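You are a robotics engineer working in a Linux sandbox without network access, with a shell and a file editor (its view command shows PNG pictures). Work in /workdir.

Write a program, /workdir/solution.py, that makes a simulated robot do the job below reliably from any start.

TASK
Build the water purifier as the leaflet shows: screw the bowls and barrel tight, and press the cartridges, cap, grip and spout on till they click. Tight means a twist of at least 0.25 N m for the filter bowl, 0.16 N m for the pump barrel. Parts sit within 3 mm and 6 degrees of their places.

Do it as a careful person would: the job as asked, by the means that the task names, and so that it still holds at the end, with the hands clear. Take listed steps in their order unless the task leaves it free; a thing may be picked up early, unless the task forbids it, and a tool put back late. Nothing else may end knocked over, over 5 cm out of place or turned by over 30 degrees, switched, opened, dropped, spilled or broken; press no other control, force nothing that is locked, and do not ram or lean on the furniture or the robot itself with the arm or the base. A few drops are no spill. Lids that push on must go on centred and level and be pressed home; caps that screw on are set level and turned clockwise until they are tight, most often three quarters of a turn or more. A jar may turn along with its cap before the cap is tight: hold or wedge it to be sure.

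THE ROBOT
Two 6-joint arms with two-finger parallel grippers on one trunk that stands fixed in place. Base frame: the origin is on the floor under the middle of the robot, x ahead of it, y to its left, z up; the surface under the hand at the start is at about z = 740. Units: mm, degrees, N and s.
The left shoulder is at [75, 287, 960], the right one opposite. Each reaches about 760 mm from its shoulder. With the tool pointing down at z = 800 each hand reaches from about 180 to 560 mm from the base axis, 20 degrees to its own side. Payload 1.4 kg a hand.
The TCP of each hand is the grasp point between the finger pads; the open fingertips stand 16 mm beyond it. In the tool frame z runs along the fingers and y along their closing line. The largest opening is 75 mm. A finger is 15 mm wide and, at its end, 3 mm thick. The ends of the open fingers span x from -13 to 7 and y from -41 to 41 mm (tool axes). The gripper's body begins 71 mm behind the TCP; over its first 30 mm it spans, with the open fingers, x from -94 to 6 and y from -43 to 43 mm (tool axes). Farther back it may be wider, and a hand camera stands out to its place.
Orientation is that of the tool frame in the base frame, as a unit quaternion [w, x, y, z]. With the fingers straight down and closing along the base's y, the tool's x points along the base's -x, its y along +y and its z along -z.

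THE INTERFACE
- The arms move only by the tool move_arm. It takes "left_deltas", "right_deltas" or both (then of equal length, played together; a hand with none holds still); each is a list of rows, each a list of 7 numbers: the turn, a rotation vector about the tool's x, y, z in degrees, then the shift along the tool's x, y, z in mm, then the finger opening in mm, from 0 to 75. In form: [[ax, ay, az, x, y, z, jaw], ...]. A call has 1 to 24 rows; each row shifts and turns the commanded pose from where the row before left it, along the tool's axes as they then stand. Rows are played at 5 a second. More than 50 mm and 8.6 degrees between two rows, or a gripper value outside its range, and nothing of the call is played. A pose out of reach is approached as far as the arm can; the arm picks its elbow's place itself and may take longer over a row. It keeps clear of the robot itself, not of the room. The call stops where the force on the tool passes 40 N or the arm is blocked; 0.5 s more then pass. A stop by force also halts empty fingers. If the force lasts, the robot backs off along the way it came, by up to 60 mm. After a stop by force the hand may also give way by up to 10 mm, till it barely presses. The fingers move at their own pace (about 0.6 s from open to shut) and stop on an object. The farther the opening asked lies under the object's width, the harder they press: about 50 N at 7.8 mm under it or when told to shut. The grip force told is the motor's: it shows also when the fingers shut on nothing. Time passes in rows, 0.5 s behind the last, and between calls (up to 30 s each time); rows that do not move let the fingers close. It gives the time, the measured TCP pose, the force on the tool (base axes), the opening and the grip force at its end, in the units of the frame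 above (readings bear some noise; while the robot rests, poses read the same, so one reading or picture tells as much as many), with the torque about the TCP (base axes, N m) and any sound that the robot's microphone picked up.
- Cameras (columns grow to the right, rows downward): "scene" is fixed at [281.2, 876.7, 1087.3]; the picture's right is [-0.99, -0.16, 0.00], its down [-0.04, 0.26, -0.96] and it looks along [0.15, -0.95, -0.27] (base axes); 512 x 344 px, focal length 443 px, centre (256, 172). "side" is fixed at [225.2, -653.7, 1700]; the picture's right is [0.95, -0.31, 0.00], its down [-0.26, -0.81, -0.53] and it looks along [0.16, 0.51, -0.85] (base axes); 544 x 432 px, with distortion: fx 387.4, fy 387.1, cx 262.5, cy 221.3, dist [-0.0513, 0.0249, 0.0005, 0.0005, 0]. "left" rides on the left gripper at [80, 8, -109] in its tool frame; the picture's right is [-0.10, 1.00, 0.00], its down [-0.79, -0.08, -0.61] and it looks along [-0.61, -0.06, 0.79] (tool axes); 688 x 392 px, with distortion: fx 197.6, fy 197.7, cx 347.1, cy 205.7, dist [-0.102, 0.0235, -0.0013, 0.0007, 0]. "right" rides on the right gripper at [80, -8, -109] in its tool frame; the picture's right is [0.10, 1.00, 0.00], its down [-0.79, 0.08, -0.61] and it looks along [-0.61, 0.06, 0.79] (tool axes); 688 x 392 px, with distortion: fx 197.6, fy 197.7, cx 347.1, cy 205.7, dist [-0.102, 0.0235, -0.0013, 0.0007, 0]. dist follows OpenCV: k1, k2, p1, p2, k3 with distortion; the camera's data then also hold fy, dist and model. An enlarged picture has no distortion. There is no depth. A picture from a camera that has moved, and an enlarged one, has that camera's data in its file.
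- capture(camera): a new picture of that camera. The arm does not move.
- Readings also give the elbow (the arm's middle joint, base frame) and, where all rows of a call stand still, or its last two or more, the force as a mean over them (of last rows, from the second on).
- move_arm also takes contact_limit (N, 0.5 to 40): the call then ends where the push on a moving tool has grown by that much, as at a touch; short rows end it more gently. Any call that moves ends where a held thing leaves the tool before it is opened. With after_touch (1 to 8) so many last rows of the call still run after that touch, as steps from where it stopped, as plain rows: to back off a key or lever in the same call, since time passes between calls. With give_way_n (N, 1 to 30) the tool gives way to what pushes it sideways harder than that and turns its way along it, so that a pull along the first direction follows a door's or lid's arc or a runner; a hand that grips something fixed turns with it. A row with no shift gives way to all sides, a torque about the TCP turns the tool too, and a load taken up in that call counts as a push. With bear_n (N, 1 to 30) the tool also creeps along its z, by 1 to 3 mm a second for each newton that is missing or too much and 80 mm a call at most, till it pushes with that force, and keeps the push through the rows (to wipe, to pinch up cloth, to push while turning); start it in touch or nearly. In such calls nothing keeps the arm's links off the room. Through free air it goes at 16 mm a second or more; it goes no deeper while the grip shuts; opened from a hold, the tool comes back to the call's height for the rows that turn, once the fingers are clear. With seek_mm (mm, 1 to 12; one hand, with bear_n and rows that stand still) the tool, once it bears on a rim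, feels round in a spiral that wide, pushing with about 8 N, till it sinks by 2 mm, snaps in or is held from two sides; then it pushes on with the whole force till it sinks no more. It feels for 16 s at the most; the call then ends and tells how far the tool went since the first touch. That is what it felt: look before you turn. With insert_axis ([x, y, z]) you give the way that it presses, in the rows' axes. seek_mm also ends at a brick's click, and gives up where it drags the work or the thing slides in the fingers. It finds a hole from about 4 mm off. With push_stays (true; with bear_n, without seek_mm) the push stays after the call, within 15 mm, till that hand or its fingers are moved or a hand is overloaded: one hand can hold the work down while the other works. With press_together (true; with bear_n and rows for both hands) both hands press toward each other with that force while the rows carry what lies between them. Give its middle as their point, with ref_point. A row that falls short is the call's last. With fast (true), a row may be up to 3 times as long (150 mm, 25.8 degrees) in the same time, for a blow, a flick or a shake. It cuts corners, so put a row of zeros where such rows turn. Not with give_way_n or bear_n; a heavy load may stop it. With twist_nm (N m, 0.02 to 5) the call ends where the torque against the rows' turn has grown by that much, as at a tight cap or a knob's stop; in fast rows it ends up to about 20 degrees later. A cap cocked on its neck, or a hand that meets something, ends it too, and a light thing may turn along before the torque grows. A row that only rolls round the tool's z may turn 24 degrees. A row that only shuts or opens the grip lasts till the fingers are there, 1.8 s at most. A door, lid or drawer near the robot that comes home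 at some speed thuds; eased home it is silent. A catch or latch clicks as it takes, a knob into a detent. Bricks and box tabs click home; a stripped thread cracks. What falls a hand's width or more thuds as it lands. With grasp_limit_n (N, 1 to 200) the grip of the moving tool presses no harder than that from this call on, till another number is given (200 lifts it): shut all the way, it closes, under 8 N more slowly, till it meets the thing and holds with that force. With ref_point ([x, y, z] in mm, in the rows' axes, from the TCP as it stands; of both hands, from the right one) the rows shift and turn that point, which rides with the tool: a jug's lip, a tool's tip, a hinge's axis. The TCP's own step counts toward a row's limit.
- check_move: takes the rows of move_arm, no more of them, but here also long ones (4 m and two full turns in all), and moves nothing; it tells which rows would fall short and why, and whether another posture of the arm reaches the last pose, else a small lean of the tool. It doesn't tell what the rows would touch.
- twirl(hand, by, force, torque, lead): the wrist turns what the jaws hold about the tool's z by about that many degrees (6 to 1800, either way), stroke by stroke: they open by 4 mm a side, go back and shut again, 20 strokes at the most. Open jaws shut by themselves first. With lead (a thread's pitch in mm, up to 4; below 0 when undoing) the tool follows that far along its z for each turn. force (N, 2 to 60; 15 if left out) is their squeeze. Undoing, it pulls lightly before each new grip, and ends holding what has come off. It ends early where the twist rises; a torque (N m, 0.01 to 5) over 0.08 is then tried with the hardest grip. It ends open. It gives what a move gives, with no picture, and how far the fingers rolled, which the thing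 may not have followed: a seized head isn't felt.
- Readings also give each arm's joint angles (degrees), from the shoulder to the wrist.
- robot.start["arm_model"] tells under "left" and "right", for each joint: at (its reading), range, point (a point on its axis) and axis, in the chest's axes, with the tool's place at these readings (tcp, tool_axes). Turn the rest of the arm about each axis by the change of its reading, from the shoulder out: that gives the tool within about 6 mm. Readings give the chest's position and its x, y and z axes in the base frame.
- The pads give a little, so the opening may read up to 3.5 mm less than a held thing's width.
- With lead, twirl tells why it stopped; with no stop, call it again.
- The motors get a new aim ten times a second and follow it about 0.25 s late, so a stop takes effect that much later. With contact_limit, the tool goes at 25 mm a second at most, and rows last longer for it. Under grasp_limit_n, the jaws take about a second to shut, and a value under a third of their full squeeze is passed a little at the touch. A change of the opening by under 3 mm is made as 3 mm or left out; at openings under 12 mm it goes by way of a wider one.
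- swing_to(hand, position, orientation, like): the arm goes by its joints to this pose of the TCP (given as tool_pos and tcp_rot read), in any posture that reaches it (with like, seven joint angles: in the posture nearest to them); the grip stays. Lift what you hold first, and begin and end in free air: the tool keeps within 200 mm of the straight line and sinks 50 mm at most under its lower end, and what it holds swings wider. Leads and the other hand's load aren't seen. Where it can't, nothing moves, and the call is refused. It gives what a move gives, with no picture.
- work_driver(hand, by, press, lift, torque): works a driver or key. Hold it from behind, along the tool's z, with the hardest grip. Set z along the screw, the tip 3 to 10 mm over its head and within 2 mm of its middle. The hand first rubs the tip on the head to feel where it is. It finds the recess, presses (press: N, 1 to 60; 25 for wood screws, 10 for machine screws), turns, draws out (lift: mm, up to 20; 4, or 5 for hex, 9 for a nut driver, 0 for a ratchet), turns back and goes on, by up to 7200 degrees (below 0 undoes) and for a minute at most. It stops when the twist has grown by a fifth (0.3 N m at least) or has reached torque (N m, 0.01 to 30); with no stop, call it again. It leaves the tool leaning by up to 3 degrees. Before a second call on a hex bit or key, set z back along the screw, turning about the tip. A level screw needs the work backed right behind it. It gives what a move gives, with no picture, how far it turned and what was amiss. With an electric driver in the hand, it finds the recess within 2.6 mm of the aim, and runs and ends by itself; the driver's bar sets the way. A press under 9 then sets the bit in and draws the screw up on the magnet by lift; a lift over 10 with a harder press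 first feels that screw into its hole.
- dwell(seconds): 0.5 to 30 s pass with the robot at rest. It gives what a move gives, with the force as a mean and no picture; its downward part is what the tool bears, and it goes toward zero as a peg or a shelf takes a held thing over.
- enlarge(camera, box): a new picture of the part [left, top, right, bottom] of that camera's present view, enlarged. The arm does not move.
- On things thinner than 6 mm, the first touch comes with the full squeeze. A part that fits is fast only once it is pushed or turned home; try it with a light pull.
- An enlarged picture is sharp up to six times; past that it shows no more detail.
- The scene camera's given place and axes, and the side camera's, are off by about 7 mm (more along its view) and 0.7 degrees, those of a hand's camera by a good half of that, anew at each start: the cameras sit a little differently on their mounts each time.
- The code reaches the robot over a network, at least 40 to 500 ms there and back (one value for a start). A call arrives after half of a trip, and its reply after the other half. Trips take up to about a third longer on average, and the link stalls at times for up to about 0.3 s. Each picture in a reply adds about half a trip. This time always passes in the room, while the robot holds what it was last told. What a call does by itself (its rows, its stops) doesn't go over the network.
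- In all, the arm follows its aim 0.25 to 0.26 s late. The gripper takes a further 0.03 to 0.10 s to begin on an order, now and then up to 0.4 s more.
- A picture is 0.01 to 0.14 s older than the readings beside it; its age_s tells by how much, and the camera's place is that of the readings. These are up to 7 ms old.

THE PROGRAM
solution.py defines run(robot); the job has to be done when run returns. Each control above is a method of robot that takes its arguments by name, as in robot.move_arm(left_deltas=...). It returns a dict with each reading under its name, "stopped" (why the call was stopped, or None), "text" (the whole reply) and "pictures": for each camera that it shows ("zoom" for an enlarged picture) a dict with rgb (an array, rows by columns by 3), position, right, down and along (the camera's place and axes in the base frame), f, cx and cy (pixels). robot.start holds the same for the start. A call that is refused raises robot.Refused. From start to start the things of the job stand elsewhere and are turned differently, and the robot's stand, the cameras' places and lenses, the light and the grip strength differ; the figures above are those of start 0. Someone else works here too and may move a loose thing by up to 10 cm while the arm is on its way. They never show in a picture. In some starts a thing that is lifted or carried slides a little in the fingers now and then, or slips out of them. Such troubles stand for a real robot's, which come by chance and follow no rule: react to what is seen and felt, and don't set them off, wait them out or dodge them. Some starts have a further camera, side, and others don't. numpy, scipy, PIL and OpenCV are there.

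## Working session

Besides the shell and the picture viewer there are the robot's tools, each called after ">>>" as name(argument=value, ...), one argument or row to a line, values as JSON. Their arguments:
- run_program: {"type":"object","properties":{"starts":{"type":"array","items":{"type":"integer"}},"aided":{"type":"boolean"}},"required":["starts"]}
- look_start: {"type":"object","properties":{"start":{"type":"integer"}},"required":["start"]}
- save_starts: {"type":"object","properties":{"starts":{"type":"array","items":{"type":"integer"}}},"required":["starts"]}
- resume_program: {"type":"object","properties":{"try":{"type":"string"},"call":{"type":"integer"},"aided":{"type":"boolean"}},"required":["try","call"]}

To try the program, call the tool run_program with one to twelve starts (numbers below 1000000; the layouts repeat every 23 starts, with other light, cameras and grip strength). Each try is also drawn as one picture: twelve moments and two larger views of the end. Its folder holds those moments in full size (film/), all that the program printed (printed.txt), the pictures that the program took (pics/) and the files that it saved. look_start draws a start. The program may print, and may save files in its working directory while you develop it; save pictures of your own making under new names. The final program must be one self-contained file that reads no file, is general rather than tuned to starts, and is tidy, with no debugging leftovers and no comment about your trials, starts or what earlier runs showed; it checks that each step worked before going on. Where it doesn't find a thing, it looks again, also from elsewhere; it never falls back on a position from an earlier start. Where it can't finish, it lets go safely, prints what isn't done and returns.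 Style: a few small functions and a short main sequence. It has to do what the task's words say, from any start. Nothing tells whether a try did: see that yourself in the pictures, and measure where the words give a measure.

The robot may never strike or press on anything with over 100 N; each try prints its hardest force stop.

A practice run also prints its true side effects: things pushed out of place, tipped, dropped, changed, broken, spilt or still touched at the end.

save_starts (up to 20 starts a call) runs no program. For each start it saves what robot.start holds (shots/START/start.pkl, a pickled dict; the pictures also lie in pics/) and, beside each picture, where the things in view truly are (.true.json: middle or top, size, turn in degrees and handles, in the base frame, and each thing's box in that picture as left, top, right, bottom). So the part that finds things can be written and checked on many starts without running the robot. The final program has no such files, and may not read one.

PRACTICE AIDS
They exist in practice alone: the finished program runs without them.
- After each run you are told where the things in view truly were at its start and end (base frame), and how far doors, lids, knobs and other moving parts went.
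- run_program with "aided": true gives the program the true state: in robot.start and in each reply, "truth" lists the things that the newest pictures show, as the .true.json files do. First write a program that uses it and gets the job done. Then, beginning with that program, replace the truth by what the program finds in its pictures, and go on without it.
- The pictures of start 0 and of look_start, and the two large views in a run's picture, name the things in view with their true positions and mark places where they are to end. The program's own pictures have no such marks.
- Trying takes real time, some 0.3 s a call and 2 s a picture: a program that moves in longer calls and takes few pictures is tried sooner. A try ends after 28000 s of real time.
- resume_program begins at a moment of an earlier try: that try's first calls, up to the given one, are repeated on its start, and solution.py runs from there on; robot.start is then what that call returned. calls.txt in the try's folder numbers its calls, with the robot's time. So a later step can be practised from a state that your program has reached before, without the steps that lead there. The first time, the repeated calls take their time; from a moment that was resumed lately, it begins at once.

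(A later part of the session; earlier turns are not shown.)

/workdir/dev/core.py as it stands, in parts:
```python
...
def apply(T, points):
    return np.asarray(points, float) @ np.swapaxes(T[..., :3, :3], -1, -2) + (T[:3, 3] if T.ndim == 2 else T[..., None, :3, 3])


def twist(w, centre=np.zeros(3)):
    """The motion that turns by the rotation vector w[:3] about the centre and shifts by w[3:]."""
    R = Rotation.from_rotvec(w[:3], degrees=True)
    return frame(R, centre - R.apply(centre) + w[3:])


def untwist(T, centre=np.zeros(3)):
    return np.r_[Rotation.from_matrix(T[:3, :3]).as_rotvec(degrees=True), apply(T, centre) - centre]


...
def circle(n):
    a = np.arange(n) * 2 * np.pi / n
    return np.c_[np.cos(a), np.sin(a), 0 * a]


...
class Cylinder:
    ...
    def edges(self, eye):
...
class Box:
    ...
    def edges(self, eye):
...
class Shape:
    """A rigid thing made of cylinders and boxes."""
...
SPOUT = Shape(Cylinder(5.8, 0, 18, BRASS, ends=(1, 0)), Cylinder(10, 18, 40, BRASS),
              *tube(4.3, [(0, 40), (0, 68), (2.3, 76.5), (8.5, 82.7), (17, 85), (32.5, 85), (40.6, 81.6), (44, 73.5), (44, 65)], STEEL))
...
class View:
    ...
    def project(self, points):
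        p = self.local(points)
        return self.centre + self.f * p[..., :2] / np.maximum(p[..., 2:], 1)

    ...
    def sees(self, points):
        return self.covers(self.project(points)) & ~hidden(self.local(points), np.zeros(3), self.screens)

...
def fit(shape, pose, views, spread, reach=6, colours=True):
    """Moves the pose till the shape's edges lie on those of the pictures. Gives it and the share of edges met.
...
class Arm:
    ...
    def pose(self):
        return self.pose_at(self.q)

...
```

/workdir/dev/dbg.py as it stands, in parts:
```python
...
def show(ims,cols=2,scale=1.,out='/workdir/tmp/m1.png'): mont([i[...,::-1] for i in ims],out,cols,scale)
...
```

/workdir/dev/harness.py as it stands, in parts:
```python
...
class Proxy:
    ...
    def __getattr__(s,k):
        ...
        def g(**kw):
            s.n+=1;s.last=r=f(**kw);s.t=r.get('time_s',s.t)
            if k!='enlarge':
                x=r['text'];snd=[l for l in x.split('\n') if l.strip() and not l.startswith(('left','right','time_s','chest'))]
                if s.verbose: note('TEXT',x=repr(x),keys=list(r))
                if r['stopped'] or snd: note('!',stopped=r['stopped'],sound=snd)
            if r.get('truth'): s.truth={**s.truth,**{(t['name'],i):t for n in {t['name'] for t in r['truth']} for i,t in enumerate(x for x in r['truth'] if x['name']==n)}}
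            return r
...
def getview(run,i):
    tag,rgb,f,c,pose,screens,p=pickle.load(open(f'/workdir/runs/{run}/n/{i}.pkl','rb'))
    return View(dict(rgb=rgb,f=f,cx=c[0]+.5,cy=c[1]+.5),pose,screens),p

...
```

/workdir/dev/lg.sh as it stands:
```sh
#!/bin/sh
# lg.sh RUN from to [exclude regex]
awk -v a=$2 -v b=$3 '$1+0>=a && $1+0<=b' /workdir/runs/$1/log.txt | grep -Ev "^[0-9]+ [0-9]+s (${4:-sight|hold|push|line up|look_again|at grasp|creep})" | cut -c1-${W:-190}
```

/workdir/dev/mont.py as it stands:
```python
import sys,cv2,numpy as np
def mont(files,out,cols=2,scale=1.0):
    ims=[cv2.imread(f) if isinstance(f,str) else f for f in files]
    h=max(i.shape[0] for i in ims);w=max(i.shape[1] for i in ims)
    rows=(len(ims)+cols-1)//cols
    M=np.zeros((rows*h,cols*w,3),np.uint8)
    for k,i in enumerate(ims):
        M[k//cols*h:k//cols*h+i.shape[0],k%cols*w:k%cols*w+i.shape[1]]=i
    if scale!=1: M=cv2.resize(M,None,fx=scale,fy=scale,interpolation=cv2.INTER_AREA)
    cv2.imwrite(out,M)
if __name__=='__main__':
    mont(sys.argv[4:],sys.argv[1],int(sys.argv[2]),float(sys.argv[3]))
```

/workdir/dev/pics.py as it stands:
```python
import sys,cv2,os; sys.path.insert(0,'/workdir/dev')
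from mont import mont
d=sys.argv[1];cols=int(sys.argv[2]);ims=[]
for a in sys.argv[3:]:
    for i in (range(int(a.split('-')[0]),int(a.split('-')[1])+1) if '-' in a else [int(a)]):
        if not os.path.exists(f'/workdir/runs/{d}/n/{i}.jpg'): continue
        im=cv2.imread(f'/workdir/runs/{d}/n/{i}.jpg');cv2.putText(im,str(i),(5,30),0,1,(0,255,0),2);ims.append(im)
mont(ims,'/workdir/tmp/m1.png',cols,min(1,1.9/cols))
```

View /workdir/tmp/m1.png

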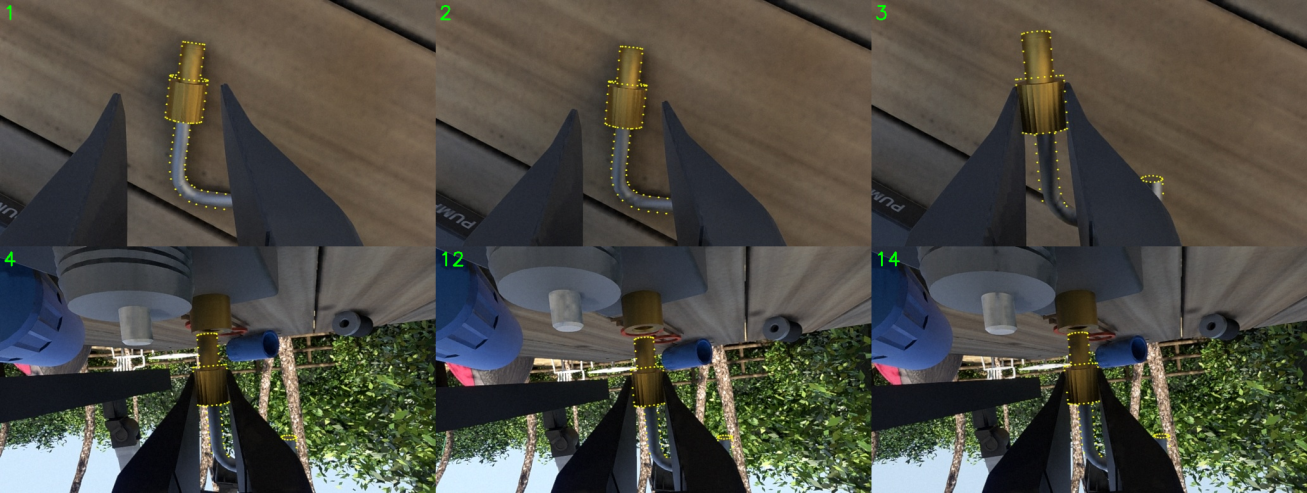

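```bash
cd /workdir; dev/lg.sh 041_start3 420 2000 | awk '/=== barrel/{f=1} f||/!|RETRY/' | grep -v stroke | cut -c1-170; grep -c stroke runs/041_start3/log.txt
```

```text
616 873s ! stopped=stopped in row 2 (left hand): the force on the tool passed its limit at 74 N (the readings are from after the stop); the commanded pose is now the meas
616 873s RETRY why=the spout slipped out of the fingers
617 876s ! stopped=None sound=['stops so far: 1, the hardest at 74 N']
619 878s ! stopped=None sound=['stops so far: 1, the hardest at 74 N']
621 882s ! stopped=None sound=['stops so far: 1, the hardest at 74 N']
623 886s ! stopped=None sound=['stops so far: 1, the hardest at 74 N']
624 890s ! stopped=None sound=['stops so far: 1, the hardest at 74 N']
626 894s ! stopped=None sound=['stops so far: 1, the hardest at 74 N']
628 899s ! stopped=None sound=['stops so far: 1, the hardest at 74 N']
629 901s ! stopped=None sound=['stops so far: 1, the hardest at 74 N']
631 904s ! stopped=None sound=['stops so far: 1, the hardest at 74 N']
633 908s ! stopped=None sound=['stops so far: 1, the hardest at 74 N']
634 910s ! stopped=None sound=['stops so far: 1, the hardest at 74 N']
636 913s ! stopped=None sound=['stops so far: 1, the hardest at 74 N']
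638 917s ! stopped=None sound=['stops so far: 1, the hardest at 74 N']
639 921s ! stopped=None sound=['stops so far: 1, the hardest at 74 N']
641 924s ! stopped=None sound=['stops so far: 1, the hardest at 74 N']
643 927s ! stopped=None sound=['stops so far: 1, the hardest at 74 N']
645 931s ! stopped=None sound=['stops so far: 1, the hardest at 74 N']
646 935s ! stopped=None sound=['stops so far: 1, the hardest at 74 N']
648 939s ! stopped=None sound=['stops so far: 1, the hardest at 74 N']
650 943s ! stopped=None sound=['stops so far: 1, the hardest at 74 N']
651 945s ! stopped=None sound=['stops so far: 1, the hardest at 74 N']
653 949s ! stopped=None sound=['stops so far: 1, the hardest at 74 N']
655 952s ! stopped=None sound=['stops so far: 1, the hardest at 74 N']
656 955s ! stopped=None sound=['stops so far: 1, the hardest at 74 N']
658 958s ! stopped=None sound=['stops so far: 1, the hardest at 74 N']
660 962s ! stopped=None sound=['stops so far: 1, the hardest at 74 N']
661 966s ! stopped=None sound=['stops so far: 1, the hardest at 74 N']
663 970s ! stopped=None sound=['stops so far: 1, the hardest at 74 N']
665 973s ! stopped=None sound=['stops so far: 1, the hardest at 74 N']
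667 977s ! stopped=None sound=['stops so far: 1, the hardest at 74 N']
668 980s ! stopped=None sound=['stops so far: 1, the hardest at 74 N']
670 984s ! stopped=None sound=['stops so far: 1, the hardest at 74 N']
672 988s ! stopped=None sound=['stops so far: 1, the hardest at 74 N']
673 991s ! stopped=None sound=['stops so far: 1, the hardest at 74 N']
675 995s ! stopped=None sound=['stops so far: 1, the hardest at 74 N']
677 998s ! stopped=None sound=['stops so far: 1, the hardest at 74 N']
678 1001s ! stopped=None sound=['stops so far: 1, the hardest at 74 N']
680 1004s ! stopped=None sound=['stops so far: 1, the hardest at 74 N']
681 1004s RETRY why=not to be found: spout
682 1008s ! stopped=None sound=['stops so far: 1, the hardest at 74 N']
683 1012s ! stopped=None sound=['stops so far: 1, the hardest at 74 N']
685 1014s ! stopped=None sound=['stops so far: 1, the hardest at 74 N']
687 1018s ! stopped=None sound=['stops so far: 1, the hardest at 74 N']
689 1022s ! stopped=None sound=['stops so far: 1, the hardest at 74 N']
690 1026s ! stopped=None sound=['stops so far: 1, the hardest at 74 N']
692 1030s ! stopped=None sound=['stops so far: 1, the hardest at 74 N']
694 1035s ! stopped=None sound=['stops so far: 1, the hardest at 74 N']
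695 1037s ! stopped=None sound=['stops so far: 1, the hardest at 74 N']
697 1040s ! stopped=None sound=['stops so far: 1, the hardest at 74 N']
699 1044s ! stopped=None sound=['stops so far: 1, the hardest at 74 N']
700 1046s ! stopped=None sound=['stops so far: 1, the hardest at 74 N']
702 1050s ! stopped=None sound=['stops so far: 1, the hardest at 74 N']
704 1054s ! stopped=None sound=['stops so far: 1, the hardest at 74 N']
705 1058s ! stopped=None sound=['stops so far: 1, the hardest at 74 N']
707 1060s ! stopped=None sound=['stops so far: 1, the hardest at 74 N']
709 1064s ! stopped=None sound=['stops so far: 1, the hardest at 74 N']
711 1068s ! stopped=None sound=['stops so far: 1, the hardest at 74 N']
712 1072s ! stopped=None sound=['stops so far: 1, the hardest at 74 N']
714 1076s ! stopped=None sound=['stops so far: 1, the hardest at 74 N']
716 1080s ! stopped=None sound=['stops so far: 1, the hardest at 74 N']
717 1082s ! stopped=None sound=['stops so far: 1, the hardest at 74 N']
719 1085s ! stopped=None sound=['stops so far: 1, the hardest at 74 N']
721 1089s ! stopped=None sound=['stops so far: 1, the hardest at 74 N']
722 1091s ! stopped=None sound=['stops so far: 1, the hardest at 74 N']
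724 1094s ! stopped=None sound=['stops so far: 1, the hardest at 74 N']
726 1098s ! stopped=None sound=['stops so far: 1, the hardest at 74 N']
727 1102s ! stopped=None sound=['stops so far: 1, the hardest at 74 N']
729 1106s ! stopped=None sound=['stops so far: 1, the hardest at 74 N']
731 1109s ! stopped=None sound=['stops so far: 1, the hardest at 74 N']
733 1113s ! stopped=None sound=['stops so far: 1, the hardest at 74 N']
734 1116s ! stopped=None sound=['stops so far: 1, the hardest at 74 N']
736 1120s ! stopped=None sound=['stops so far: 1, the hardest at 74 N']
738 1124s ! stopped=None sound=['stops so far: 1, the hardest at 74 N']
739 1127s ! stopped=None sound=['stops so far: 1, the hardest at 74 N']
741 1132s ! stopped=None sound=['stops so far: 1, the hardest at 74 N']
743 1135s ! stopped=None sound=['stops so far: 1, the hardest at 74 N']
744 1138s ! stopped=None sound=['stops so far: 1, the hardest at 74 N']
746 1141s ! stopped=None sound=['stops so far: 1, the hardest at 74 N']
747 1141s RETRY why=not to be found: spout
747 1141s === barrel 
747 1141s grasp part=barrel cost=21.08 arm=left hold=3 askew=0 gap=46.50 tilt=115.00
748 1148s ! stopped=None sound=['stops so far: 1, the hardest at 74 N']
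749 1152s ! stopped=None sound=['stops so far: 1, the hardest at 74 N']
751 1154s ! stopped=None sound=['stops so far: 1, the hardest at 74 N']
752 1155s ! stopped=None sound=['stops so far: 1, the hardest at 74 N']
754 1157s ! stopped=None sound=['stops so far: 1, the hardest at 74 N']
755 1158s ! stopped=None sound=['stops so far: 1, the hardest at 74 N']
755 1158s gripped gap=31.00 width=32.50
756 1161s ! stopped=None sound=['stops so far: 1, the hardest at 74 N']
758 1166s ! stopped=None sound=['stops so far: 1, the hardest at 74 N']
760 1168s ! stopped=None sound=['stops so far: 1, the hardest at 74 N']
761 1169s ! stopped=None sound=['stops so far: 1, the hardest at 74 N']
762 1170s ! stopped=None sound=['stops so far: 1, the hardest at 74 N']
763 1171s ! stopped=None sound=['stops so far: 1, the hardest at 74 N']
764 1172s ! stopped=None sound=['stops so far: 1, the hardest at 74 N']
765 1173s ! stopped=None sound=['stops so far: 1, the hardest at 74 N']
766 1174s ! stopped=None sound=['stops so far: 1, the hardest at 74 N']
766 1174s set down off=[-0.1 -0.4 -0.1 0.8 0.9 1.9]
767 1176s ! stopped=None sound=['stops so far: 1, the hardest at 74 N']
768 1178s ! stopped=None sound=['stops so far: 1, the hardest at 74 N']
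768 1178s grasp part=barrel cost=13.31 arm=left hold=0 askew=0 gap=46.50 tilt=65.00
769 1185s ! stopped=None sound=['stops so far: 1, the hardest at 74 N']
771 1187s ! stopped=None sound=['stops so far: 1, the hardest at 74 N']
772 1188s ! stopped=None sound=['stops so far: 1, the hardest at 74 N']
774 1190s ! stopped=None sound=['stops so far: 1, the hardest at 74 N']
775 1191s ! stopped=None sound=['stops so far: 1, the hardest at 74 N']
775 1191s gripped gap=30.50 width=32.50
776 1193s ! stopped=None sound=['stops so far: 1, the hardest at 74 N']
778 1200s ! stopped=None sound=['stops so far: 1, the hardest at 74 N']
779 1202s ! stopped=None sound=['stops so far: 1, the hardest at 74 N']
781 1204s ! stopped=None sound=['stops so far: 1, the hardest at 74 N']
782 1205s ! stopped=None sound=['stops so far: 1, the hardest at 74 N']
783 1206s ! stopped=None sound=['stops so far: 1, the hardest at 74 N']
784 1207s ! stopped=None sound=['stops so far: 1, the hardest at 74 N']
785 1208s ! stopped=None sound=['stops so far: 1, the hardest at 74 N']
785 1208s set down off=[-0.7 -0.3 -0.3 1.5 -5.4 2.1]
786 1209s ! stopped=None sound=['stops so far: 1, the hardest at 74 N']
787 1211s ! stopped=None sound=['stops so far: 1, the hardest at 74 N']
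787 1211s grasp part=barrel cost=7.08 arm=left hold=0 askew=0 gap=46.50 tilt=35.00
788 1218s ! stopped=None sound=['stops so far: 1, the hardest at 74 N']
790 1219s ! stopped=None sound=['stops so far: 1, the hardest at 74 N']
791 1221s ! stopped=None sound=['stops so far: 1, the hardest at 74 N']
793 1223s ! stopped=None sound=['stops so far: 1, the hardest at 74 N']
794 1224s ! stopped=None sound=['stops so far: 1, the hardest at 74 N']
794 1224s gripped gap=31.20 width=32.50
795 1226s ! stopped=None sound=['stops so far: 1, the hardest at 74 N']
797 1232s ! stopped=None sound=['stops so far: 1, the hardest at 74 N']
798 1234s ! stopped=None sound=['stops so far: 1, the hardest at 74 N']
800 1236s ! stopped=None sound=['stops so far: 1, the hardest at 74 N']
802 1238s ! stopped=None sound=['stops so far: 1, the hardest at 74 N']
803 1239s ! stopped=None sound=['stops so far: 1, the hardest at 74 N']
804 1240s ! stopped=None sound=['stops so far: 1, the hardest at 74 N']
805 1241s ! stopped=None sound=['stops so far: 1, the hardest at 74 N']
806 1242s ! stopped=None sound=['stops so far: 1, the hardest at 74 N']
807 1243s ! stopped=None sound=['stops so far: 1, the hardest at 74 N']
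808 1244s ! stopped=None sound=['stops so far: 1, the hardest at 74 N']
809 1246s ! stopped=None sound=['stops so far: 1, the hardest at 74 N']
810 1247s ! stopped=None sound=['stops so far: 1, the hardest at 74 N']
811 1247s entered off=[0.0 0.1 0.9 -0.4 -0.1 6.9] mouth=14
811 1247s   true n=pump barrel c=[510.0, 275.0, 822.0] yaw=-88.00 tilt=0 z=[772.0, 872.0]
812 1249s ! stopped=None sound=['stops so far: 1, the hardest at 74 N']
813 1255s ! stopped=None sound=['stops so far: 1, the hardest at 74 N']
814 1256s ! stopped=None sound=['stops so far: 1, the hardest at 74 N']
815 1258s ! stopped=None sound=['stops so far: 1, the hardest at 74 N']
816 1259s ! stopped=None sound=['stops so far: 1, the hardest at 74 N']
817 1260s ! stopped=None sound=['stops so far: 1, the hardest at 74 N']
818 1266s ! stopped=None sound=['stops so far: 1, the hardest at 74 N']
819 1270s ! stopped=None sound=['stops so far: 1, the hardest at 74 N']
820 1271s ! stopped=None sound=['stops so far: 1, the hardest at 74 N']
821 1272s ! stopped=None sound=['stops so far: 1, the hardest at 74 N']
822 1279s ! stopped=None sound=['stops so far: 1, the hardest at 74 N']
823 1282s ! stopped=None sound=['stops so far: 1, the hardest at 74 N']
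824 1283s ! stopped=None sound=['stops so far: 1, the hardest at 74 N']
825 1284s ! stopped=None sound=['stops so far: 1, the hardest at 74 N']
826 1286s ! stopped=None sound=['stops so far: 1, the hardest at 74 N']
827 1292s ! stopped=None sound=['stops so far: 1, the hardest at 74 N']
828 1295s ! stopped=None sound=['stops so far: 1, the hardest at 74 N']
829 1296s ! stopped=None sound=['stops so far: 1, the hardest at 74 N']
830 1298s ! stopped=None sound=['stops so far: 1, the hardest at 74 N']
831 1304s ! stopped=None sound=['stops so far: 1, the hardest at 74 N']
832 1307s ! stopped=None sound=['stops so far: 1, the hardest at 74 N']
833 1308s ! stopped=None sound=['stops so far: 1, the hardest at 74 N']
834 1310s ! stopped=None sound=['stops so far: 1, the hardest at 74 N']
835 1311s ! stopped=None sound=['stops so far: 1, the hardest at 74 N']
836 1317s ! stopped=None sound=['stops so far: 1, the hardest at 74 N']
837 1320s ! stopped=None sound=['stops so far: 1, the hardest at 74 N']
838 1322s ! stopped=None sound=['stops so far: 1, the hardest at 74 N']
839 1323s ! stopped=None sound=['stops so far: 1, the hardest at 74 N']
840 1330s ! stopped=None sound=['stops so far: 1, the hardest at 74 N']
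841 1334s ! stopped=None sound=['stops so far: 1, the hardest at 74 N']
842 1335s ! stopped=None sound=['stops so far: 1, the hardest at 74 N']
843 1336s ! stopped=None sound=['stops so far: 1, the hardest at 74 N']
844 1338s ! stopped=None sound=['stops so far: 1, the hardest at 74 N']
845 1343s ! stopped=None sound=['stops so far: 1, the hardest at 74 N']
846 1347s ! stopped=None sound=['stops so far: 1, the hardest at 74 N']
847 1348s ! stopped=None sound=['stops so far: 1, the hardest at 74 N']
848 1350s ! stopped=None sound=['stops so far: 1, the hardest at 74 N']
849 1357s ! stopped=None sound=['stops so far: 1, the hardest at 74 N']
850 1360s ! stopped=None sound=['stops so far: 1, the hardest at 74 N']
851 1362s ! stopped=None sound=['stops so far: 1, the hardest at 74 N']
852 1363s ! stopped=None sound=['stops so far: 1, the hardest at 74 N']
853 1364s ! stopped=None sound=['stops so far: 1, the hardest at 74 N']
854 1370s ! stopped=None sound=['stops so far: 1, the hardest at 74 N']
855 1373s ! stopped=None sound=['stops so far: 1, the hardest at 74 N']
856 1375s ! stopped=None sound=['stops so far: 1, the hardest at 74 N']
857 1377s ! stopped=None sound=['stops so far: 1, the hardest at 74 N']
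858 1384s ! stopped=None sound=['stops so far: 1, the hardest at 74 N']
859 1388s ! stopped=None sound=['stops so far: 1, the hardest at 74 N']
860 1389s ! stopped=None sound=['stops so far: 1, the hardest at 74 N']
861 1391s ! stopped=None sound=['stops so far: 1, the hardest at 74 N']
862 1392s ! stopped=None sound=['stops so far: 1, the hardest at 74 N']
863 1397s ! stopped=None sound=['stops so far: 1, the hardest at 74 N']
864 1401s ! stopped=None sound=['stops so far: 1, the hardest at 74 N']
865 1402s ! stopped=None sound=['stops so far: 1, the hardest at 74 N']
866 1404s ! stopped=None sound=['stops so far: 1, the hardest at 74 N']
867 1409s ! stopped=stopped in row 19 (left hand): the torque grew by the amount asked; the commanded pose is now the measured one sound=['stops so far: 1, the hardest at
868 1410s ! stopped=None sound=['stops so far: 1, the hardest at 74 N']
869 1411s ! stopped=None sound=['stops so far: 1, the hardest at 74 N']
870 1412s ! stopped=None sound=['stops so far: 1, the hardest at 74 N']
871 1414s ! stopped=None sound=['stops so far: 1, the hardest at 74 N']
872 1415s ! stopped=None sound=['stops so far: 1, the hardest at 74 N']
873 1416s ! stopped=None sound=['stops so far: 1, the hardest at 74 N']
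874 1418s ! stopped=None sound=['stops so far: 1, the hardest at 74 N']
875 1418s placed #214 met=0.67 off=[-0.0 0.1 56.8 -0.1 0.2 0.6]
875 1418s   true n=pump barrel c=[510.0, 275.0, 816.0] yaw=-87.00 tilt=0 z=[766.0, 866.0]
875 1418s === done 
875 1418s checkpoint done6 
875 1418s === piston 
875 1418s grasp part=piston cost=7.27 arm=left hold=0 askew=0 gap=21.80 tilt=35.00
876 1421s ! stopped=None sound=['stops so far: 1, the hardest at 74 N']
878 1423s ! stopped=None sound=['stops so far: 1, the hardest at 74 N']
879 1424s ! stopped=None sound=['stops so far: 1, the hardest at 74 N']
881 1426s ! stopped=None sound=['stops so far: 1, the hardest at 74 N']
882 1427s ! stopped=None sound=['stops so far: 1, the hardest at 74 N']
882 1427s gripped gap=6.70 width=7.80
883 1429s ! stopped=None sound=['stops so far: 1, the hardest at 74 N']
885 1433s ! stopped=None sound=['stops so far: 1, the hardest at 74 N']
886 1435s ! stopped=None sound=['stops so far: 1, the hardest at 74 N']
888 1438s ! stopped=None sound=['stops so far: 1, the hardest at 74 N']
890 1440s ! stopped=None sound=['stops so far: 1, the hardest at 74 N']
891 1441s ! stopped=None sound=['stops so far: 1, the hardest at 74 N']
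892 1442s ! stopped=None sound=['stops so far: 1, the hardest at 74 N']
893 1443s ! stopped=None sound=['stops so far: 1, the hardest at 74 N']
894 1444s ! stopped=None sound=['stops so far: 1, the hardest at 74 N']
895 1445s ! stopped=None sound=['stops so far: 1, the hardest at 74 N']
896 1446s ! stopped=None sound=['stops so far: 1, the hardest at 74 N']
897 1448s ! stopped=None sound=['stops so far: 1, the hardest at 74 N']
898 1449s ! stopped=None sound=['stops so far: 1, the hardest at 74 N']
899 1450s ! stopped=None sound=['stops so far: 1, the hardest at 74 N']
900 1451s ! stopped=None sound=['stops so far: 1, the hardest at 74 N']
901 1451s entered off=[0.8 -0.7 0.2 0.8 -0.4 66.1] mouth=86
901 1451s   true n=pump piston c=[509.0, 275.0, 909.0] yaw=-138.00 tilt=1 z=[846.0, 972.0]
902 1454s ! stopped=None sound=['stops so far: 1, the hardest at 74 N']
903 1455s ! stopped=None sound=['stops so far: 1, the hardest at 74 N']
904 1456s ! stopped=None sound=['stops so far: 1, the hardest at 74 N']
905 1457s ! stopped=None sound=['stops so far: 1, the hardest at 74 N']
906 1458s ! stopped=None sound=['stops so far: 1, the hardest at 74 N']
907 1459s ! stopped=None sound=['stops so far: 1, the hardest at 74 N']
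908 1460s ! stopped=None sound=['stops so far: 1, the hardest at 74 N']
909 1462s ! stopped=None sound=['stops so far: 1, the hardest at 74 N']
910 1463s ! stopped=None sound=['stops so far: 1, the hardest at 74 N']
911 1464s ! stopped=None sound=['stops so far: 1, the hardest at 74 N']
912 1465s ! stopped=None sound=['stops so far: 1, the hardest at 74 N']
913 1467s ! stopped=None sound=['stops so far: 1, the hardest at 74 N']
914 1467s placed #225 met=0.77 off=[0.1 -0.1 -49.8 0.1 0.1 -0.5]
914 1467s   true n=pump piston c=[510.0, 275.0, 842.0] yaw=-138.00 tilt=0 z=[780.0, 905.0]
914 1467s === done 
914 1467s checkpoint done7 
914 1467s === cap 
914 1467s grasp part=cap cost=9.86 arm=left hold=0 askew=0 gap=56 tilt=35.00
915 1472s ! stopped=None sound=['stops so far: 1, the hardest at 74 N']
917 1473s ! stopped=None sound=['stops so far: 1, the hardest at 74 N']
918 1474s ! stopped=None sound=['stops so far: 1, the hardest at 74 N']
920 1476s ! stopped=None sound=['stops so far: 1, the hardest at 74 N']
921 1478s ! stopped=None sound=['stops so far: 1, the hardest at 74 N']
921 1478s gripped gap=40.10 width=42
922 1480s ! stopped=None sound=['stops so far: 1, the hardest at 74 N']
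924 1483s ! stopped=None sound=['stops so far: 1, the hardest at 74 N']
925 1486s ! stopped=None sound=['stops so far: 1, the hardest at 74 N']
927 1488s ! stopped=None sound=['stops so far: 1, the hardest at 74 N']
929 1491s ! stopped=None sound=['stops so far: 1, the hardest at 74 N']
931 1494s ! stopped=None sound=['stops so far: 1, the hardest at 74 N']
933 1495s ! stopped=None sound=['stops so far: 1, the hardest at 74 N']
934 1496s ! stopped=None sound=['stops so far: 1, the hardest at 74 N']
935 1498s ! stopped=None sound=['stops so far: 1, the hardest at 74 N']
936 1499s ! stopped=None sound=['stops so far: 1, the hardest at 74 N']
937 1500s ! stopped=None sound=['stops so far: 1, the hardest at 74 N']
938 1501s ! stopped=None sound=['stops so far: 1, the hardest at 74 N']
939 1502s ! stopped=None sound=['stops so far: 1, the hardest at 74 N']
940 1502s entered off=[0.7 2.2 -0.4 -6.2 1.8 19.1] mouth=39
940 1502s   true n=barrel cap c=[504.0, 277.0, 882.0] yaw=-114.00 tilt=2 z=[874.0, 891.0]
940 1502s   true n=pump piston c=[507.0, 276.0, 843.0] yaw=-138.00 tilt=3 z=[780.0, 906.0]
941 1505s ! stopped=None sound=['stops so far: 1, the hardest at 74 N']
943 1508s ! stopped=None sound=['stops so far: 1, the hardest at 74 N']
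945 1510s ! stopped=None sound=['stops so far: 1, the hardest at 74 N']
946 1511s ! stopped=None sound=['stops so far: 1, the hardest at 74 N']
947 1512s ! stopped=None sound=['stops so far: 1, the hardest at 74 N']
948 1513s ! stopped=None sound=['stops so far: 1, the hardest at 74 N']
949 1514s ! stopped=None sound=['stops so far: 1, the hardest at 74 N']
950 1515s ! stopped=None sound=['stops so far: 1, the hardest at 74 N']
951 1516s ! stopped=None sound=['stops so far: 1, the hardest at 74 N']
952 1517s ! stopped=None sound=['stops so far: 1, the hardest at 74 N']
953 1518s ! stopped=None sound=['stops so far: 1, the hardest at 74 N']
954 1518s entered off=[0.4 0.5 -0.4 0.6 -0.3 3.0] mouth=10
954 1518s   true n=barrel cap c=[510.0, 275.0, 866.0] yaw=-114.00 tilt=1 z=[858.0, 874.0]
954 1518s   true n=pump piston c=[510.0, 275.0, 842.0] yaw=-138.00 tilt=0 z=[780.0, 905.0]
955 1520s ! stopped=None sound=['stops so far: 1, the hardest at 74 N']
956 1521s ! stopped=None sound=['stops so far: 1, the hardest at 74 N']
957 1522s ! stopped=None sound=['stops so far: 1, the hardest at 74 N']
958 1523s ! stopped=None sound=['stops so far: 1, the hardest at 74 N']
959 1524s ! stopped=None sound=['stops so far: 1, the hardest at 74 N']
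960 1526s ! stopped=None sound=['stops so far: 1, the hardest at 74 N']
961 1527s ! stopped=None sound=['stops so far: 1, the hardest at 74 N']
962 1528s ! stopped=None sound=['stops so far: 1, the hardest at 74 N']
963 1529s ! stopped=None sound=['heard: snap', 'stops so far: 1, the hardest at 74 N']
964 1531s ! stopped=None sound=['stops so far: 1, the hardest at 74 N']
965 1532s ! stopped=None sound=['stops so far: 1, the hardest at 74 N']
966 1534s ! stopped=None sound=['stops so far: 1, the hardest at 74 N']
967 1534s placed #246 met=0.85 off=[0.0 -0.1 -0.4 -0.0 -0.1 1.9]
967 1534s   true n=barrel cap c=[510.0, 275.0, 865.0] yaw=-114.00 tilt=0 z=[857.0, 872.0]
967 1534s   true n=pump piston c=[510.0, 275.0, 842.0] yaw=-138.00 tilt=0 z=[780.0, 905.0]
967 1534s === done 
967 1534s checkpoint done8 
967 1534s === grip 
967 1534s grasp part=grip cost=7.50 arm=left hold=0 askew=0 gap=56 tilt=35.00
968 1540s ! stopped=None sound=['stops so far: 1, the hardest at 74 N']
970 1541s ! stopped=None sound=['stops so far: 1, the hardest at 74 N']
971 1543s ! stopped=None sound=['stops so far: 1, the hardest at 74 N']
973 1545s ! stopped=None sound=['stops so far: 1, the hardest at 74 N']
974 1546s ! stopped=None sound=['stops so far: 1, the hardest at 74 N']
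974 1546s gripped gap=40.80 width=42
975 1548s ! stopped=None sound=['stops so far: 1, the hardest at 74 N']
977 1552s ! stopped=None sound=['stops so far: 1, the hardest at 74 N']
978 1554s ! stopped=None sound=['stops so far: 1, the hardest at 74 N']
980 1557s ! stopped=None sound=['stops so far: 1, the hardest at 74 N']
982 1559s ! stopped=None sound=['stops so far: 1, the hardest at 74 N']
984 1561s ! stopped=None sound=['stops so far: 1, the hardest at 74 N']
985 1562s ! stopped=None sound=['stops so far: 1, the hardest at 74 N']
986 1563s ! stopped=None sound=['stops so far: 1, the hardest at 74 N']
987 1564s ! stopped=None sound=['stops so far: 1, the hardest at 74 N']
988 1565s ! stopped=None sound=['stops so far: 1, the hardest at 74 N']
989 1567s ! stopped=None sound=['stops so far: 1, the hardest at 74 N']
990 1568s ! stopped=None sound=['stops so far: 1, the hardest at 74 N']
991 1569s ! stopped=None sound=['stops so far: 1, the hardest at 74 N']
992 1570s ! stopped=None sound=['stops so far: 1, the hardest at 74 N']
993 1570s entered off=[0.5 -0.8 -0.5 1.9 0.1 4.0] mouth=14
993 1570s   true n=pump grip c=[512.0, 275.0, 910.0] yaw=18.00 tilt=2 z=[894.0, 926.0]
993 1570s   true n=pump piston c=[510.0, 275.0, 843.0] yaw=-139.00 tilt=1 z=[780.0, 905.0]
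994 1572s ! stopped=None sound=['stops so far: 1, the hardest at 74 N']
995 1573s ! stopped=None sound=['stops so far: 1, the hardest at 74 N']
996 1574s ! stopped=None sound=['stops so far: 1, the hardest at 74 N']
997 1575s ! stopped=None sound=['stops so far: 1, the hardest at 74 N']
998 1576s ! stopped=None sound=['stops so far: 1, the hardest at 74 N']
999 1577s ! stopped=None sound=['stops so far: 1, the hardest at 74 N']
1000 1578s ! stopped=None sound=['stops so far: 1, the hardest at 74 N']
1001 1579s ! stopped=None sound=['stops so far: 1, the hardest at 74 N']
1002 1580s ! stopped=None sound=['heard: snap', 'stops so far: 1, the hardest at 74 N']
1003 1582s ! stopped=None sound=['stops so far: 1, the hardest at 74 N']
1004 1584s ! stopped=None sound=['stops so far: 1, the hardest at 74 N']
1005 1586s ! stopped=None sound=['stops so far: 1, the hardest at 74 N']
1006 1586s placed #259 met=0.67 off=[0.2 -0.2 -10.7 -0.1 0.2 1.5]
1006 1586s   true n=pump grip c=[509.0, 275.0, 909.0] yaw=18.00 tilt=0 z=[893.0, 924.0]
1006 1586s   true n=pump piston c=[509.0, 275.0, 842.0] yaw=-139.00 tilt=0 z=[780.0, 905.0]
1006 1586s === done 
1006 1586s checkpoint done9 
7
```

```bash
cd /workdir; sed -i "s/not l.startswith(('left','right','time_s','chest'))/not l.startswith(('left','right','time_s','chest','stops so far'))/" dev/harness.py
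dev/lg.sh 041_start7 0 1200 | grep -v 'stops so far' | awk '/=== piston/{exit} 1' | cut -c1-150 | head -50;  dev/lg.sh 041_start7 100 140 'push|sight' | cut -c1-100 | head -32
```

```text
92 167s checkpoint ready 
92 167s === spout 
92 167s grasp part=spout cost=27.12 arm=right hold=1 askew=-12 gap=40.00 tilt=65.00
99 192s gripped gap=18.70 width=20.00
127 243s RETRY why=the hand could not be lined up
139 267s set down off=[-1.1 -0.3 1.5 5.6 -4.4 0.8]
141 270s grasp part=spout cost=20.65 arm=right hold=1 askew=0 gap=34.00 tilt=58.00
148 281s gripped gap=18.70 width=20.00
169 314s entered off=[-0.3 0.5 0.1 -1.2 3.8 6.4] mouth=18
169 314s   true n=purifier spout c=[490.0, -152.0, 817.0] yaw=179.00 tilt=4 z=[770.0, 863.0]
170 314s swivel turn=89.88 off=[-0.7 0.2 -89.9 -1.2 4.0 6.3]
170 314s   true n=purifier spout c=[490.0, -152.0, 817.0] yaw=179.00 tilt=4 z=[770.0, 863.0]
172 316s swivel turn=83.92 off=[0.1 0.4 -83.9 -1.3 4.1 6.7]
172 316s   true n=purifier spout c=[489.0, -155.0, 817.0] yaw=-175.00 tilt=3 z=[770.0, 863.0]
175 320s placed #45 met=0.44 off=[-0.1 -0.0 -78.5 0.2 2.0 2.2]
175 320s   true n=purifier spout c=[492.0, -149.0, 814.0] yaw=165.00 tilt=2 z=[768.0, 860.0]
175 320s RETRY why=the spout is not on its place
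223 410s grasp part=spout cost=27.25 arm=right hold=1 askew=22 gap=45.00 tilt=65.00
298 567s RETRY why=not to be found: spout
347 657s grasp part=spout cost=27.32 arm=right hold=1 askew=22 gap=45.00 tilt=65.00
422 816s RETRY why=not to be found: spout
469 904s grasp part=spout cost=27.24 arm=right hold=1 askew=22 gap=45.00 tilt=65.00
518 1008s grasp part=spout cost=27.17 arm=right hold=1 askew=22 gap=45.00 tilt=65.00
569 1108s grasp part=spout cost=27.13 arm=right hold=1 askew=22 gap=45.00 tilt=65.00
644 1258s RETRY why=not to be found: spout
644 1258s GIVEUP e=the spout could not be fitted
644 1258s checkpoint done10 
644 1258s === barrel 
644 1258s grasp part=barrel cost=19.03 arm=left hold=1 askew=0 gap=39.50 tilt=-65.00
651 1273s gripped gap=30.90 width=32.50
662 1290s set down off=[0.6 -0.6 -0.2 2.6 1.4 0.4]
664 1293s grasp part=barrel cost=7.17 arm=left hold=0 askew=0 gap=46.50 tilt=35.00
778 1470s RETRY why=not to be found: spout
778 1470s rake cost=inf arm=left q=[-27.4 nan nan nan 16.6 -73.5] tip=[30.9 -51.9 -8.2] tilt=30.00 way=0.00
778 1470s RETRY why=the barrel is out of reach
778 1470s rake cost=inf arm=left q=[-27.4 nan nan nan 16.6 -73.5] tip=[30.9 -51.9 -8.2] tilt=30.00 way=0.00
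778 1470s RETRY why=the barrel is out of reach
778 1470s rake cost=inf arm=left q=[-27.4 nan nan nan 16.6 -73.5] tip=[30.9 -51.9 -8.2] tilt=30.00 way=0.00
778 1470s RETRY why=the barrel is out of reach
778 1470s rake cost=inf arm=left q=[-27.4 nan nan nan 16.6 -73.5] tip=[30.9 -51.9 -8.2] tilt=30.00 way=0.00
778 1470s RETRY why=the barrel is out of reach
778 1470s GIVEUP e=the barrel could not be fitted
778 1470s checkpoint done6 
101 194s hold #3 met=0.49 off=[-0.4 -0.3 0.8 -0.0 0.4 -0.5]
105 206s hold #4 met=0.65 off=[0.0 -0.2 -0.1 -0.1 -0.2 0.3]
105 206s line up off=[0.1 0.3 0.3 0.2 -1.1 3.2]
107 209s hold #6 met=0.65 off=[-0.0 -0.3 -0.0 -0.3 0.0 0.2]
107 209s line up off=[0.2 0.1 0.1 0.1 0.9 -1.0]
109 212s hold #8 met=0.67 off=[-0.0 -0.3 0.0 -0.2 -0.0 0.3]
109 212s line up off=[0.5 -0.2 0.0 0.1 1.1 1.0]
111 215s hold #10 met=0.62 off=[-0.0 -0.1 0.0 0.0 0.0 0.1]
111 215s line up off=[0.2 -0.0 -0.0 0.5 0.6 0.7]
113 218s hold #12 met=0.66 off=[0.2 5.8 -0.3 1.4 -0.1 -2.0]
113 218s line up off=[-5.6 -0.6 -0.3 -0.4 -3.6 0.9]
115 222s hold #14 met=0.60 off=[0.0 -0.1 -0.0 -0.2 0.0 0.2]
115 222s line up off=[-0.3 -0.4 0.0 2.1 -0.5 -0.9]
117 225s hold #16 met=0.66 off=[0.0 0.2 -0.0 0.0 0.0 0.0]
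117 225s line up off=[0.1 -0.6 0.0 0.7 -1.4 -1.2]
119 228s hold #18 met=0.61 off=[-0.0 -0.1 0.0 -0.0 0.0 0.0]
119 228s line up off=[0.1 0.4 0.1 -1.8 0.2 -2.5]
121 231s hold #20 met=0.62 off=[-0.0 -5.2 -0.2 -5.7 0.0 7.1]
121 231s line up off=[5.0 0.4 0.3 -2.1 8.9 2.2]
123 235s hold #22 met=0.66 off=[-0.2 -0.3 0.4 -1.8 0.6 2.7]
123 235s line up off=[0.5 0.7 -0.2 -0.1 8.0 4.3]
125 238s hold #24 met=0.67 off=[0.0 -7.0 -0.2 -3.9 -0.1 4.2]
125 238s line up off=[6.3 0.4 -0.1 -0.8 8.6 2.5]
127 243s hold #26 met=0.70 off=[0.0 0.1 -0.0 0.0 -0.1 0.1]
127 243s line up off=[0.5 0.1 0.2 -1.9 4.1 1.0]
127 243s RETRY why=the hand could not be lined up
130 256s hold #28 met=0.47 off=[-0.0 10.0 0.4 5.0 0.4 -6.5]
139 267s set down off=[-1.1 -0.3 1.5 5.6 -4.4 0.8]
```

```bash
cd /workdir; dev/lg.sh 041_start7 644 670 'xx' | cut -c1-130
```

```text
644 1258s RETRY why=not to be found: spout
644 1258s GIVEUP e=the spout could not be fitted
644 1258s checkpoint done10 
644 1258s === barrel 
644 1258s grasp part=barrel cost=19.03 arm=left hold=1 askew=0 gap=39.50 tilt=-65.00
646 1266s look_again #51 score=0.66 off=[-0.0 -0.0 0.3 1.1 5.6 1.4]
649 1269s look_again #52 score=0.58 off=[0.1 0.0 -0.4 0.4 -3.8 -1.3]
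650 1272s at grasp off=[-0.1 -0.3 -0.3 -1.3 -1.0 -1.1] stopped=None
651 1273s gripped gap=30.90 width=32.50
653 1274s hold #53 met=0.84 off=[-0.0 -0.0 -0.0 -1.0 0.1 -0.7]
656 1282s hold #54 met=0.74 off=[-0.1 2.5 -0.1 1.1 0.2 2.5]
658 1285s push F=0 left=6.85 at=[0.2 0.3 -0.0 -0.7 1.3] read=[-0.4 -0.2 0.6]
659 1286s push F=0.00 left=4.96 at=[0.2 0.4 -0.2 -1.3 1.2] read=[-0.9 0.7 0.8]
660 1288s push F=0.61 left=4.30 at=[0.4 0.5 -0.2 -1.5 1.6] read=[-0.9 -0.2 2.8]
661 1289s push F=1.00 left=4.26 at=[0.4 0.6 -0.1 -1.5 1.9] read=[-1.1 0.2 3.6]
662 1290s set down off=[0.6 -0.6 -0.2 2.6 1.4 0.4]
664 1293s grasp part=barrel cost=7.17 arm=left hold=0 askew=0 gap=46.50 tilt=35.00
666 1302s look_again #55 score=0.13 off=[-0.1 0.1 0.0 0.0 -1.3 -1.2]
```

```bash
cd /workdir; python3 dev/pics.py 041_start7 3 52-55 44-45
```

```text
(no output)
```

View /workdir/tmp/m1.png

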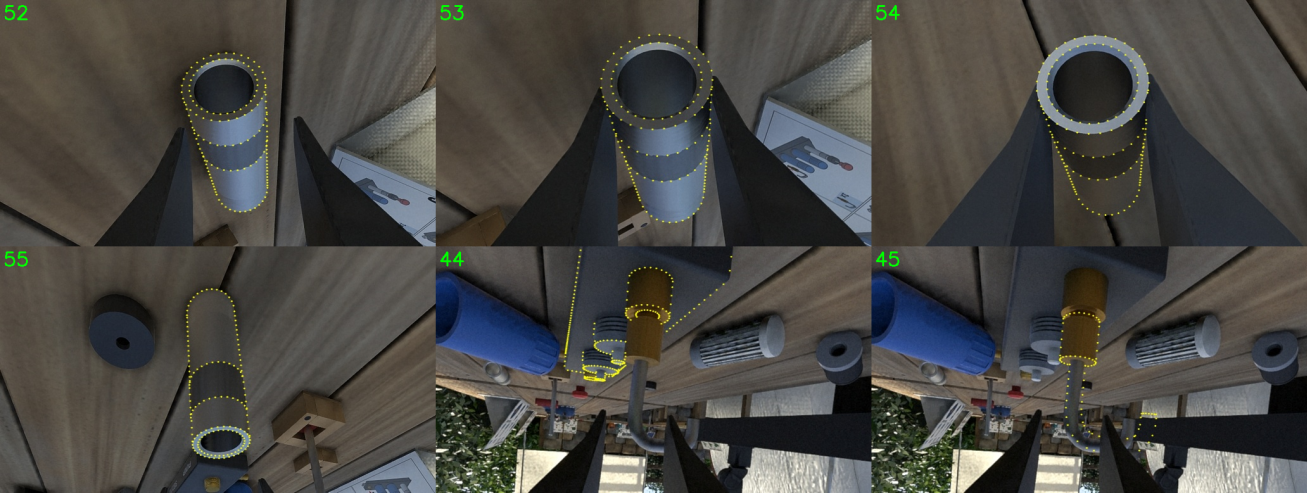

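```bash
cd /workdir/dev; cat > t1.py <<'EOF'
from harness import *
BR=Shape(*SPOUT.pieces[:2])
for run,ids in (('041_start7',[3,4,8,12,16,20,24,28]),('041_start3',[3,4,10,16,20,24])):
    v,first=getview(run,3)
    if run=='041_start3': first=twist([0.2,5.1,-.4,.7,0,.1],first[:3,3])@first
    print(run)
    for i in ids:
        v,p=getview(run,i);out=[]
        st=fit(BR,first,[v],[.3,1,.3,.6,.3,.6],6,False)
        sl=[fit(BR,twist([0,t,0,x,0,z])@first,[v],[1,3,1,3,.6,3],12,False) for t,x,z in ((0,0,0),(0,-5,0),(0,5,0),(0,0,-5),(0,0,5),(-7,0,0),(7,0,0))]
        sl.sort(key=lambda f:-f[1])
        print(i,*['%.2f%s'%(m,untwist(q@inv(first),first[:3,3])[[1,3,5]].round(1)) for q,m in [st]+sl[:3]])
EOF
python3 t1.py
```

```text
041_start7
3 0.51[ 0.1  0.  -0. ] 0.58[-6.3 -1.3  1.8] 0.53[ 4.9  1.1 -1.8] 0.52[ 1.4  0.4 -0.5]
4 0.60[ 0.  -0.1  0.2] 0.66[-6.2 -1.9  2.9] 0.62[ 0.2 -0.7  1.2] 0.60[ 0.4 -0.4  0.8]
8 0.60[0.1 0.  0.1] 0.68[ 5.   0.5 -0.8] 0.66[-6.2 -2.   3. ] 0.64[0.9 0.1 0. ]
12 0.60[ 0.1 -0.   0.2] 0.71[ 5.3  1.  -1.4] 0.63[-6.8 -2.   3. ] 0.62[ 0.4 -0.7  1.3]
16 0.58[-0.  -0.1  0.2] 0.64[-6.3 -1.8  2.7] 0.60[ 0.3 -0.5  0.8] 0.59[-1.1  0.4  6.9]
20 0.53[ 0.  -0.1  0.2] 0.64[-6.3 -1.6  2.3] 0.60[-0.6 -0.2  6.4] 0.57[ 6.3  4.8 -6.3]
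24 0.58[0.2 0.2 0. ] 0.68[ 6.3  2.  -2.9] 0.63[ 1.2  0.7 -0.7] 0.62[ 0.4  1.5 -1.7]
28 0.53[ 0.1 -0.2 -0.2] 0.57[-5.9 -1.4  1.4] 0.56[ 4.9  1.  -2.2] 0.54[ 0.8 -0.1 -0.3]
041_start3
3 0.44[ 0.  -0.2 -0.4] 0.57[-6.  -1.   0.4] 0.51[ 8.4  1.  -3.6] 0.50[ 1.5  0.7 -2. ]
4 0.72[ 0.1 -0.2 -0.5] 0.75[-6.4 -1.4  1. ] 0.74[ 7.7  2.4 -4.8] 0.72[ 0.2  1.9 -3.1]
10 0.70[ 0.2 -0.3 -0.4] 0.76[ 0.7 -0.5 -0.2] 0.74[ 4.3  0.8 -2.3] 0.74[ 2.6  0.7 -2. ]
16 0.69[ 0.1 -0.2 -0.4] 0.72[ 7.3  2.4 -4.7] 0.67[ 1.2  0.5 -1.5] 0.67[-6.2 -1.4  1.3]
20 0.66[ 0.2 -0.2 -0.3] 0.70[ 2.7  0.9 -2.2] 0.69[ 2.4  0.5 -1.6] 0.68[ 2.1  0.3 -1.3]
24 0.71[ 0.1 -0.4 -0.3] 0.78[ 5.1  0.6 -2.1] 0.71[ 0.3 -0.5 -0.1] 0.70[ 0.1 -0.3 -0.6]
```

```bash
cd /workdir/dev; cat > t1.py <<'EOF'
from harness import *
BR=Shape(*SPOUT.pieces[:2]);ims=[]
for run,ids in (('041_start7',[3,12]),('041_start3',[4])):
    v,first=getview(run,3)
    if run=='041_start3': first=twist([0.2,5.1,-.4,.7,0,.1],first[:3,3])@first
    for i in ids:
        v,p=getview(run,i);c=v.project(apply(first,25*Z)).astype(int);k=3
        x0,y0=max(c[0]-70,0),max(c[1]-85,0)
        im=cv2.resize((255*(v.rgb[y0:y0+170,x0:x0+140]/255.)**.6).astype(np.uint8),None,fx=k,fy=k,interpolation=cv2.INTER_CUBIC)
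        E=BR.edges(first,v.pose[:3,3]);E=E[v.sees(E[:,:3])]
        for u in (v.project(E[:,:3])-[x0,y0]+.5)*k-.5: cv2.circle(im,(int(u[0]),int(u[1])),1,(0,255,255),-1)
        ims.append(im);print(v.f,v.rgb.shape)
show(ims,3)
EOF
python3 t1.py
```

```text
515.3 (389, 688, 3)
382.8 (389, 688, 3)
365.2 (389, 688, 3)
```

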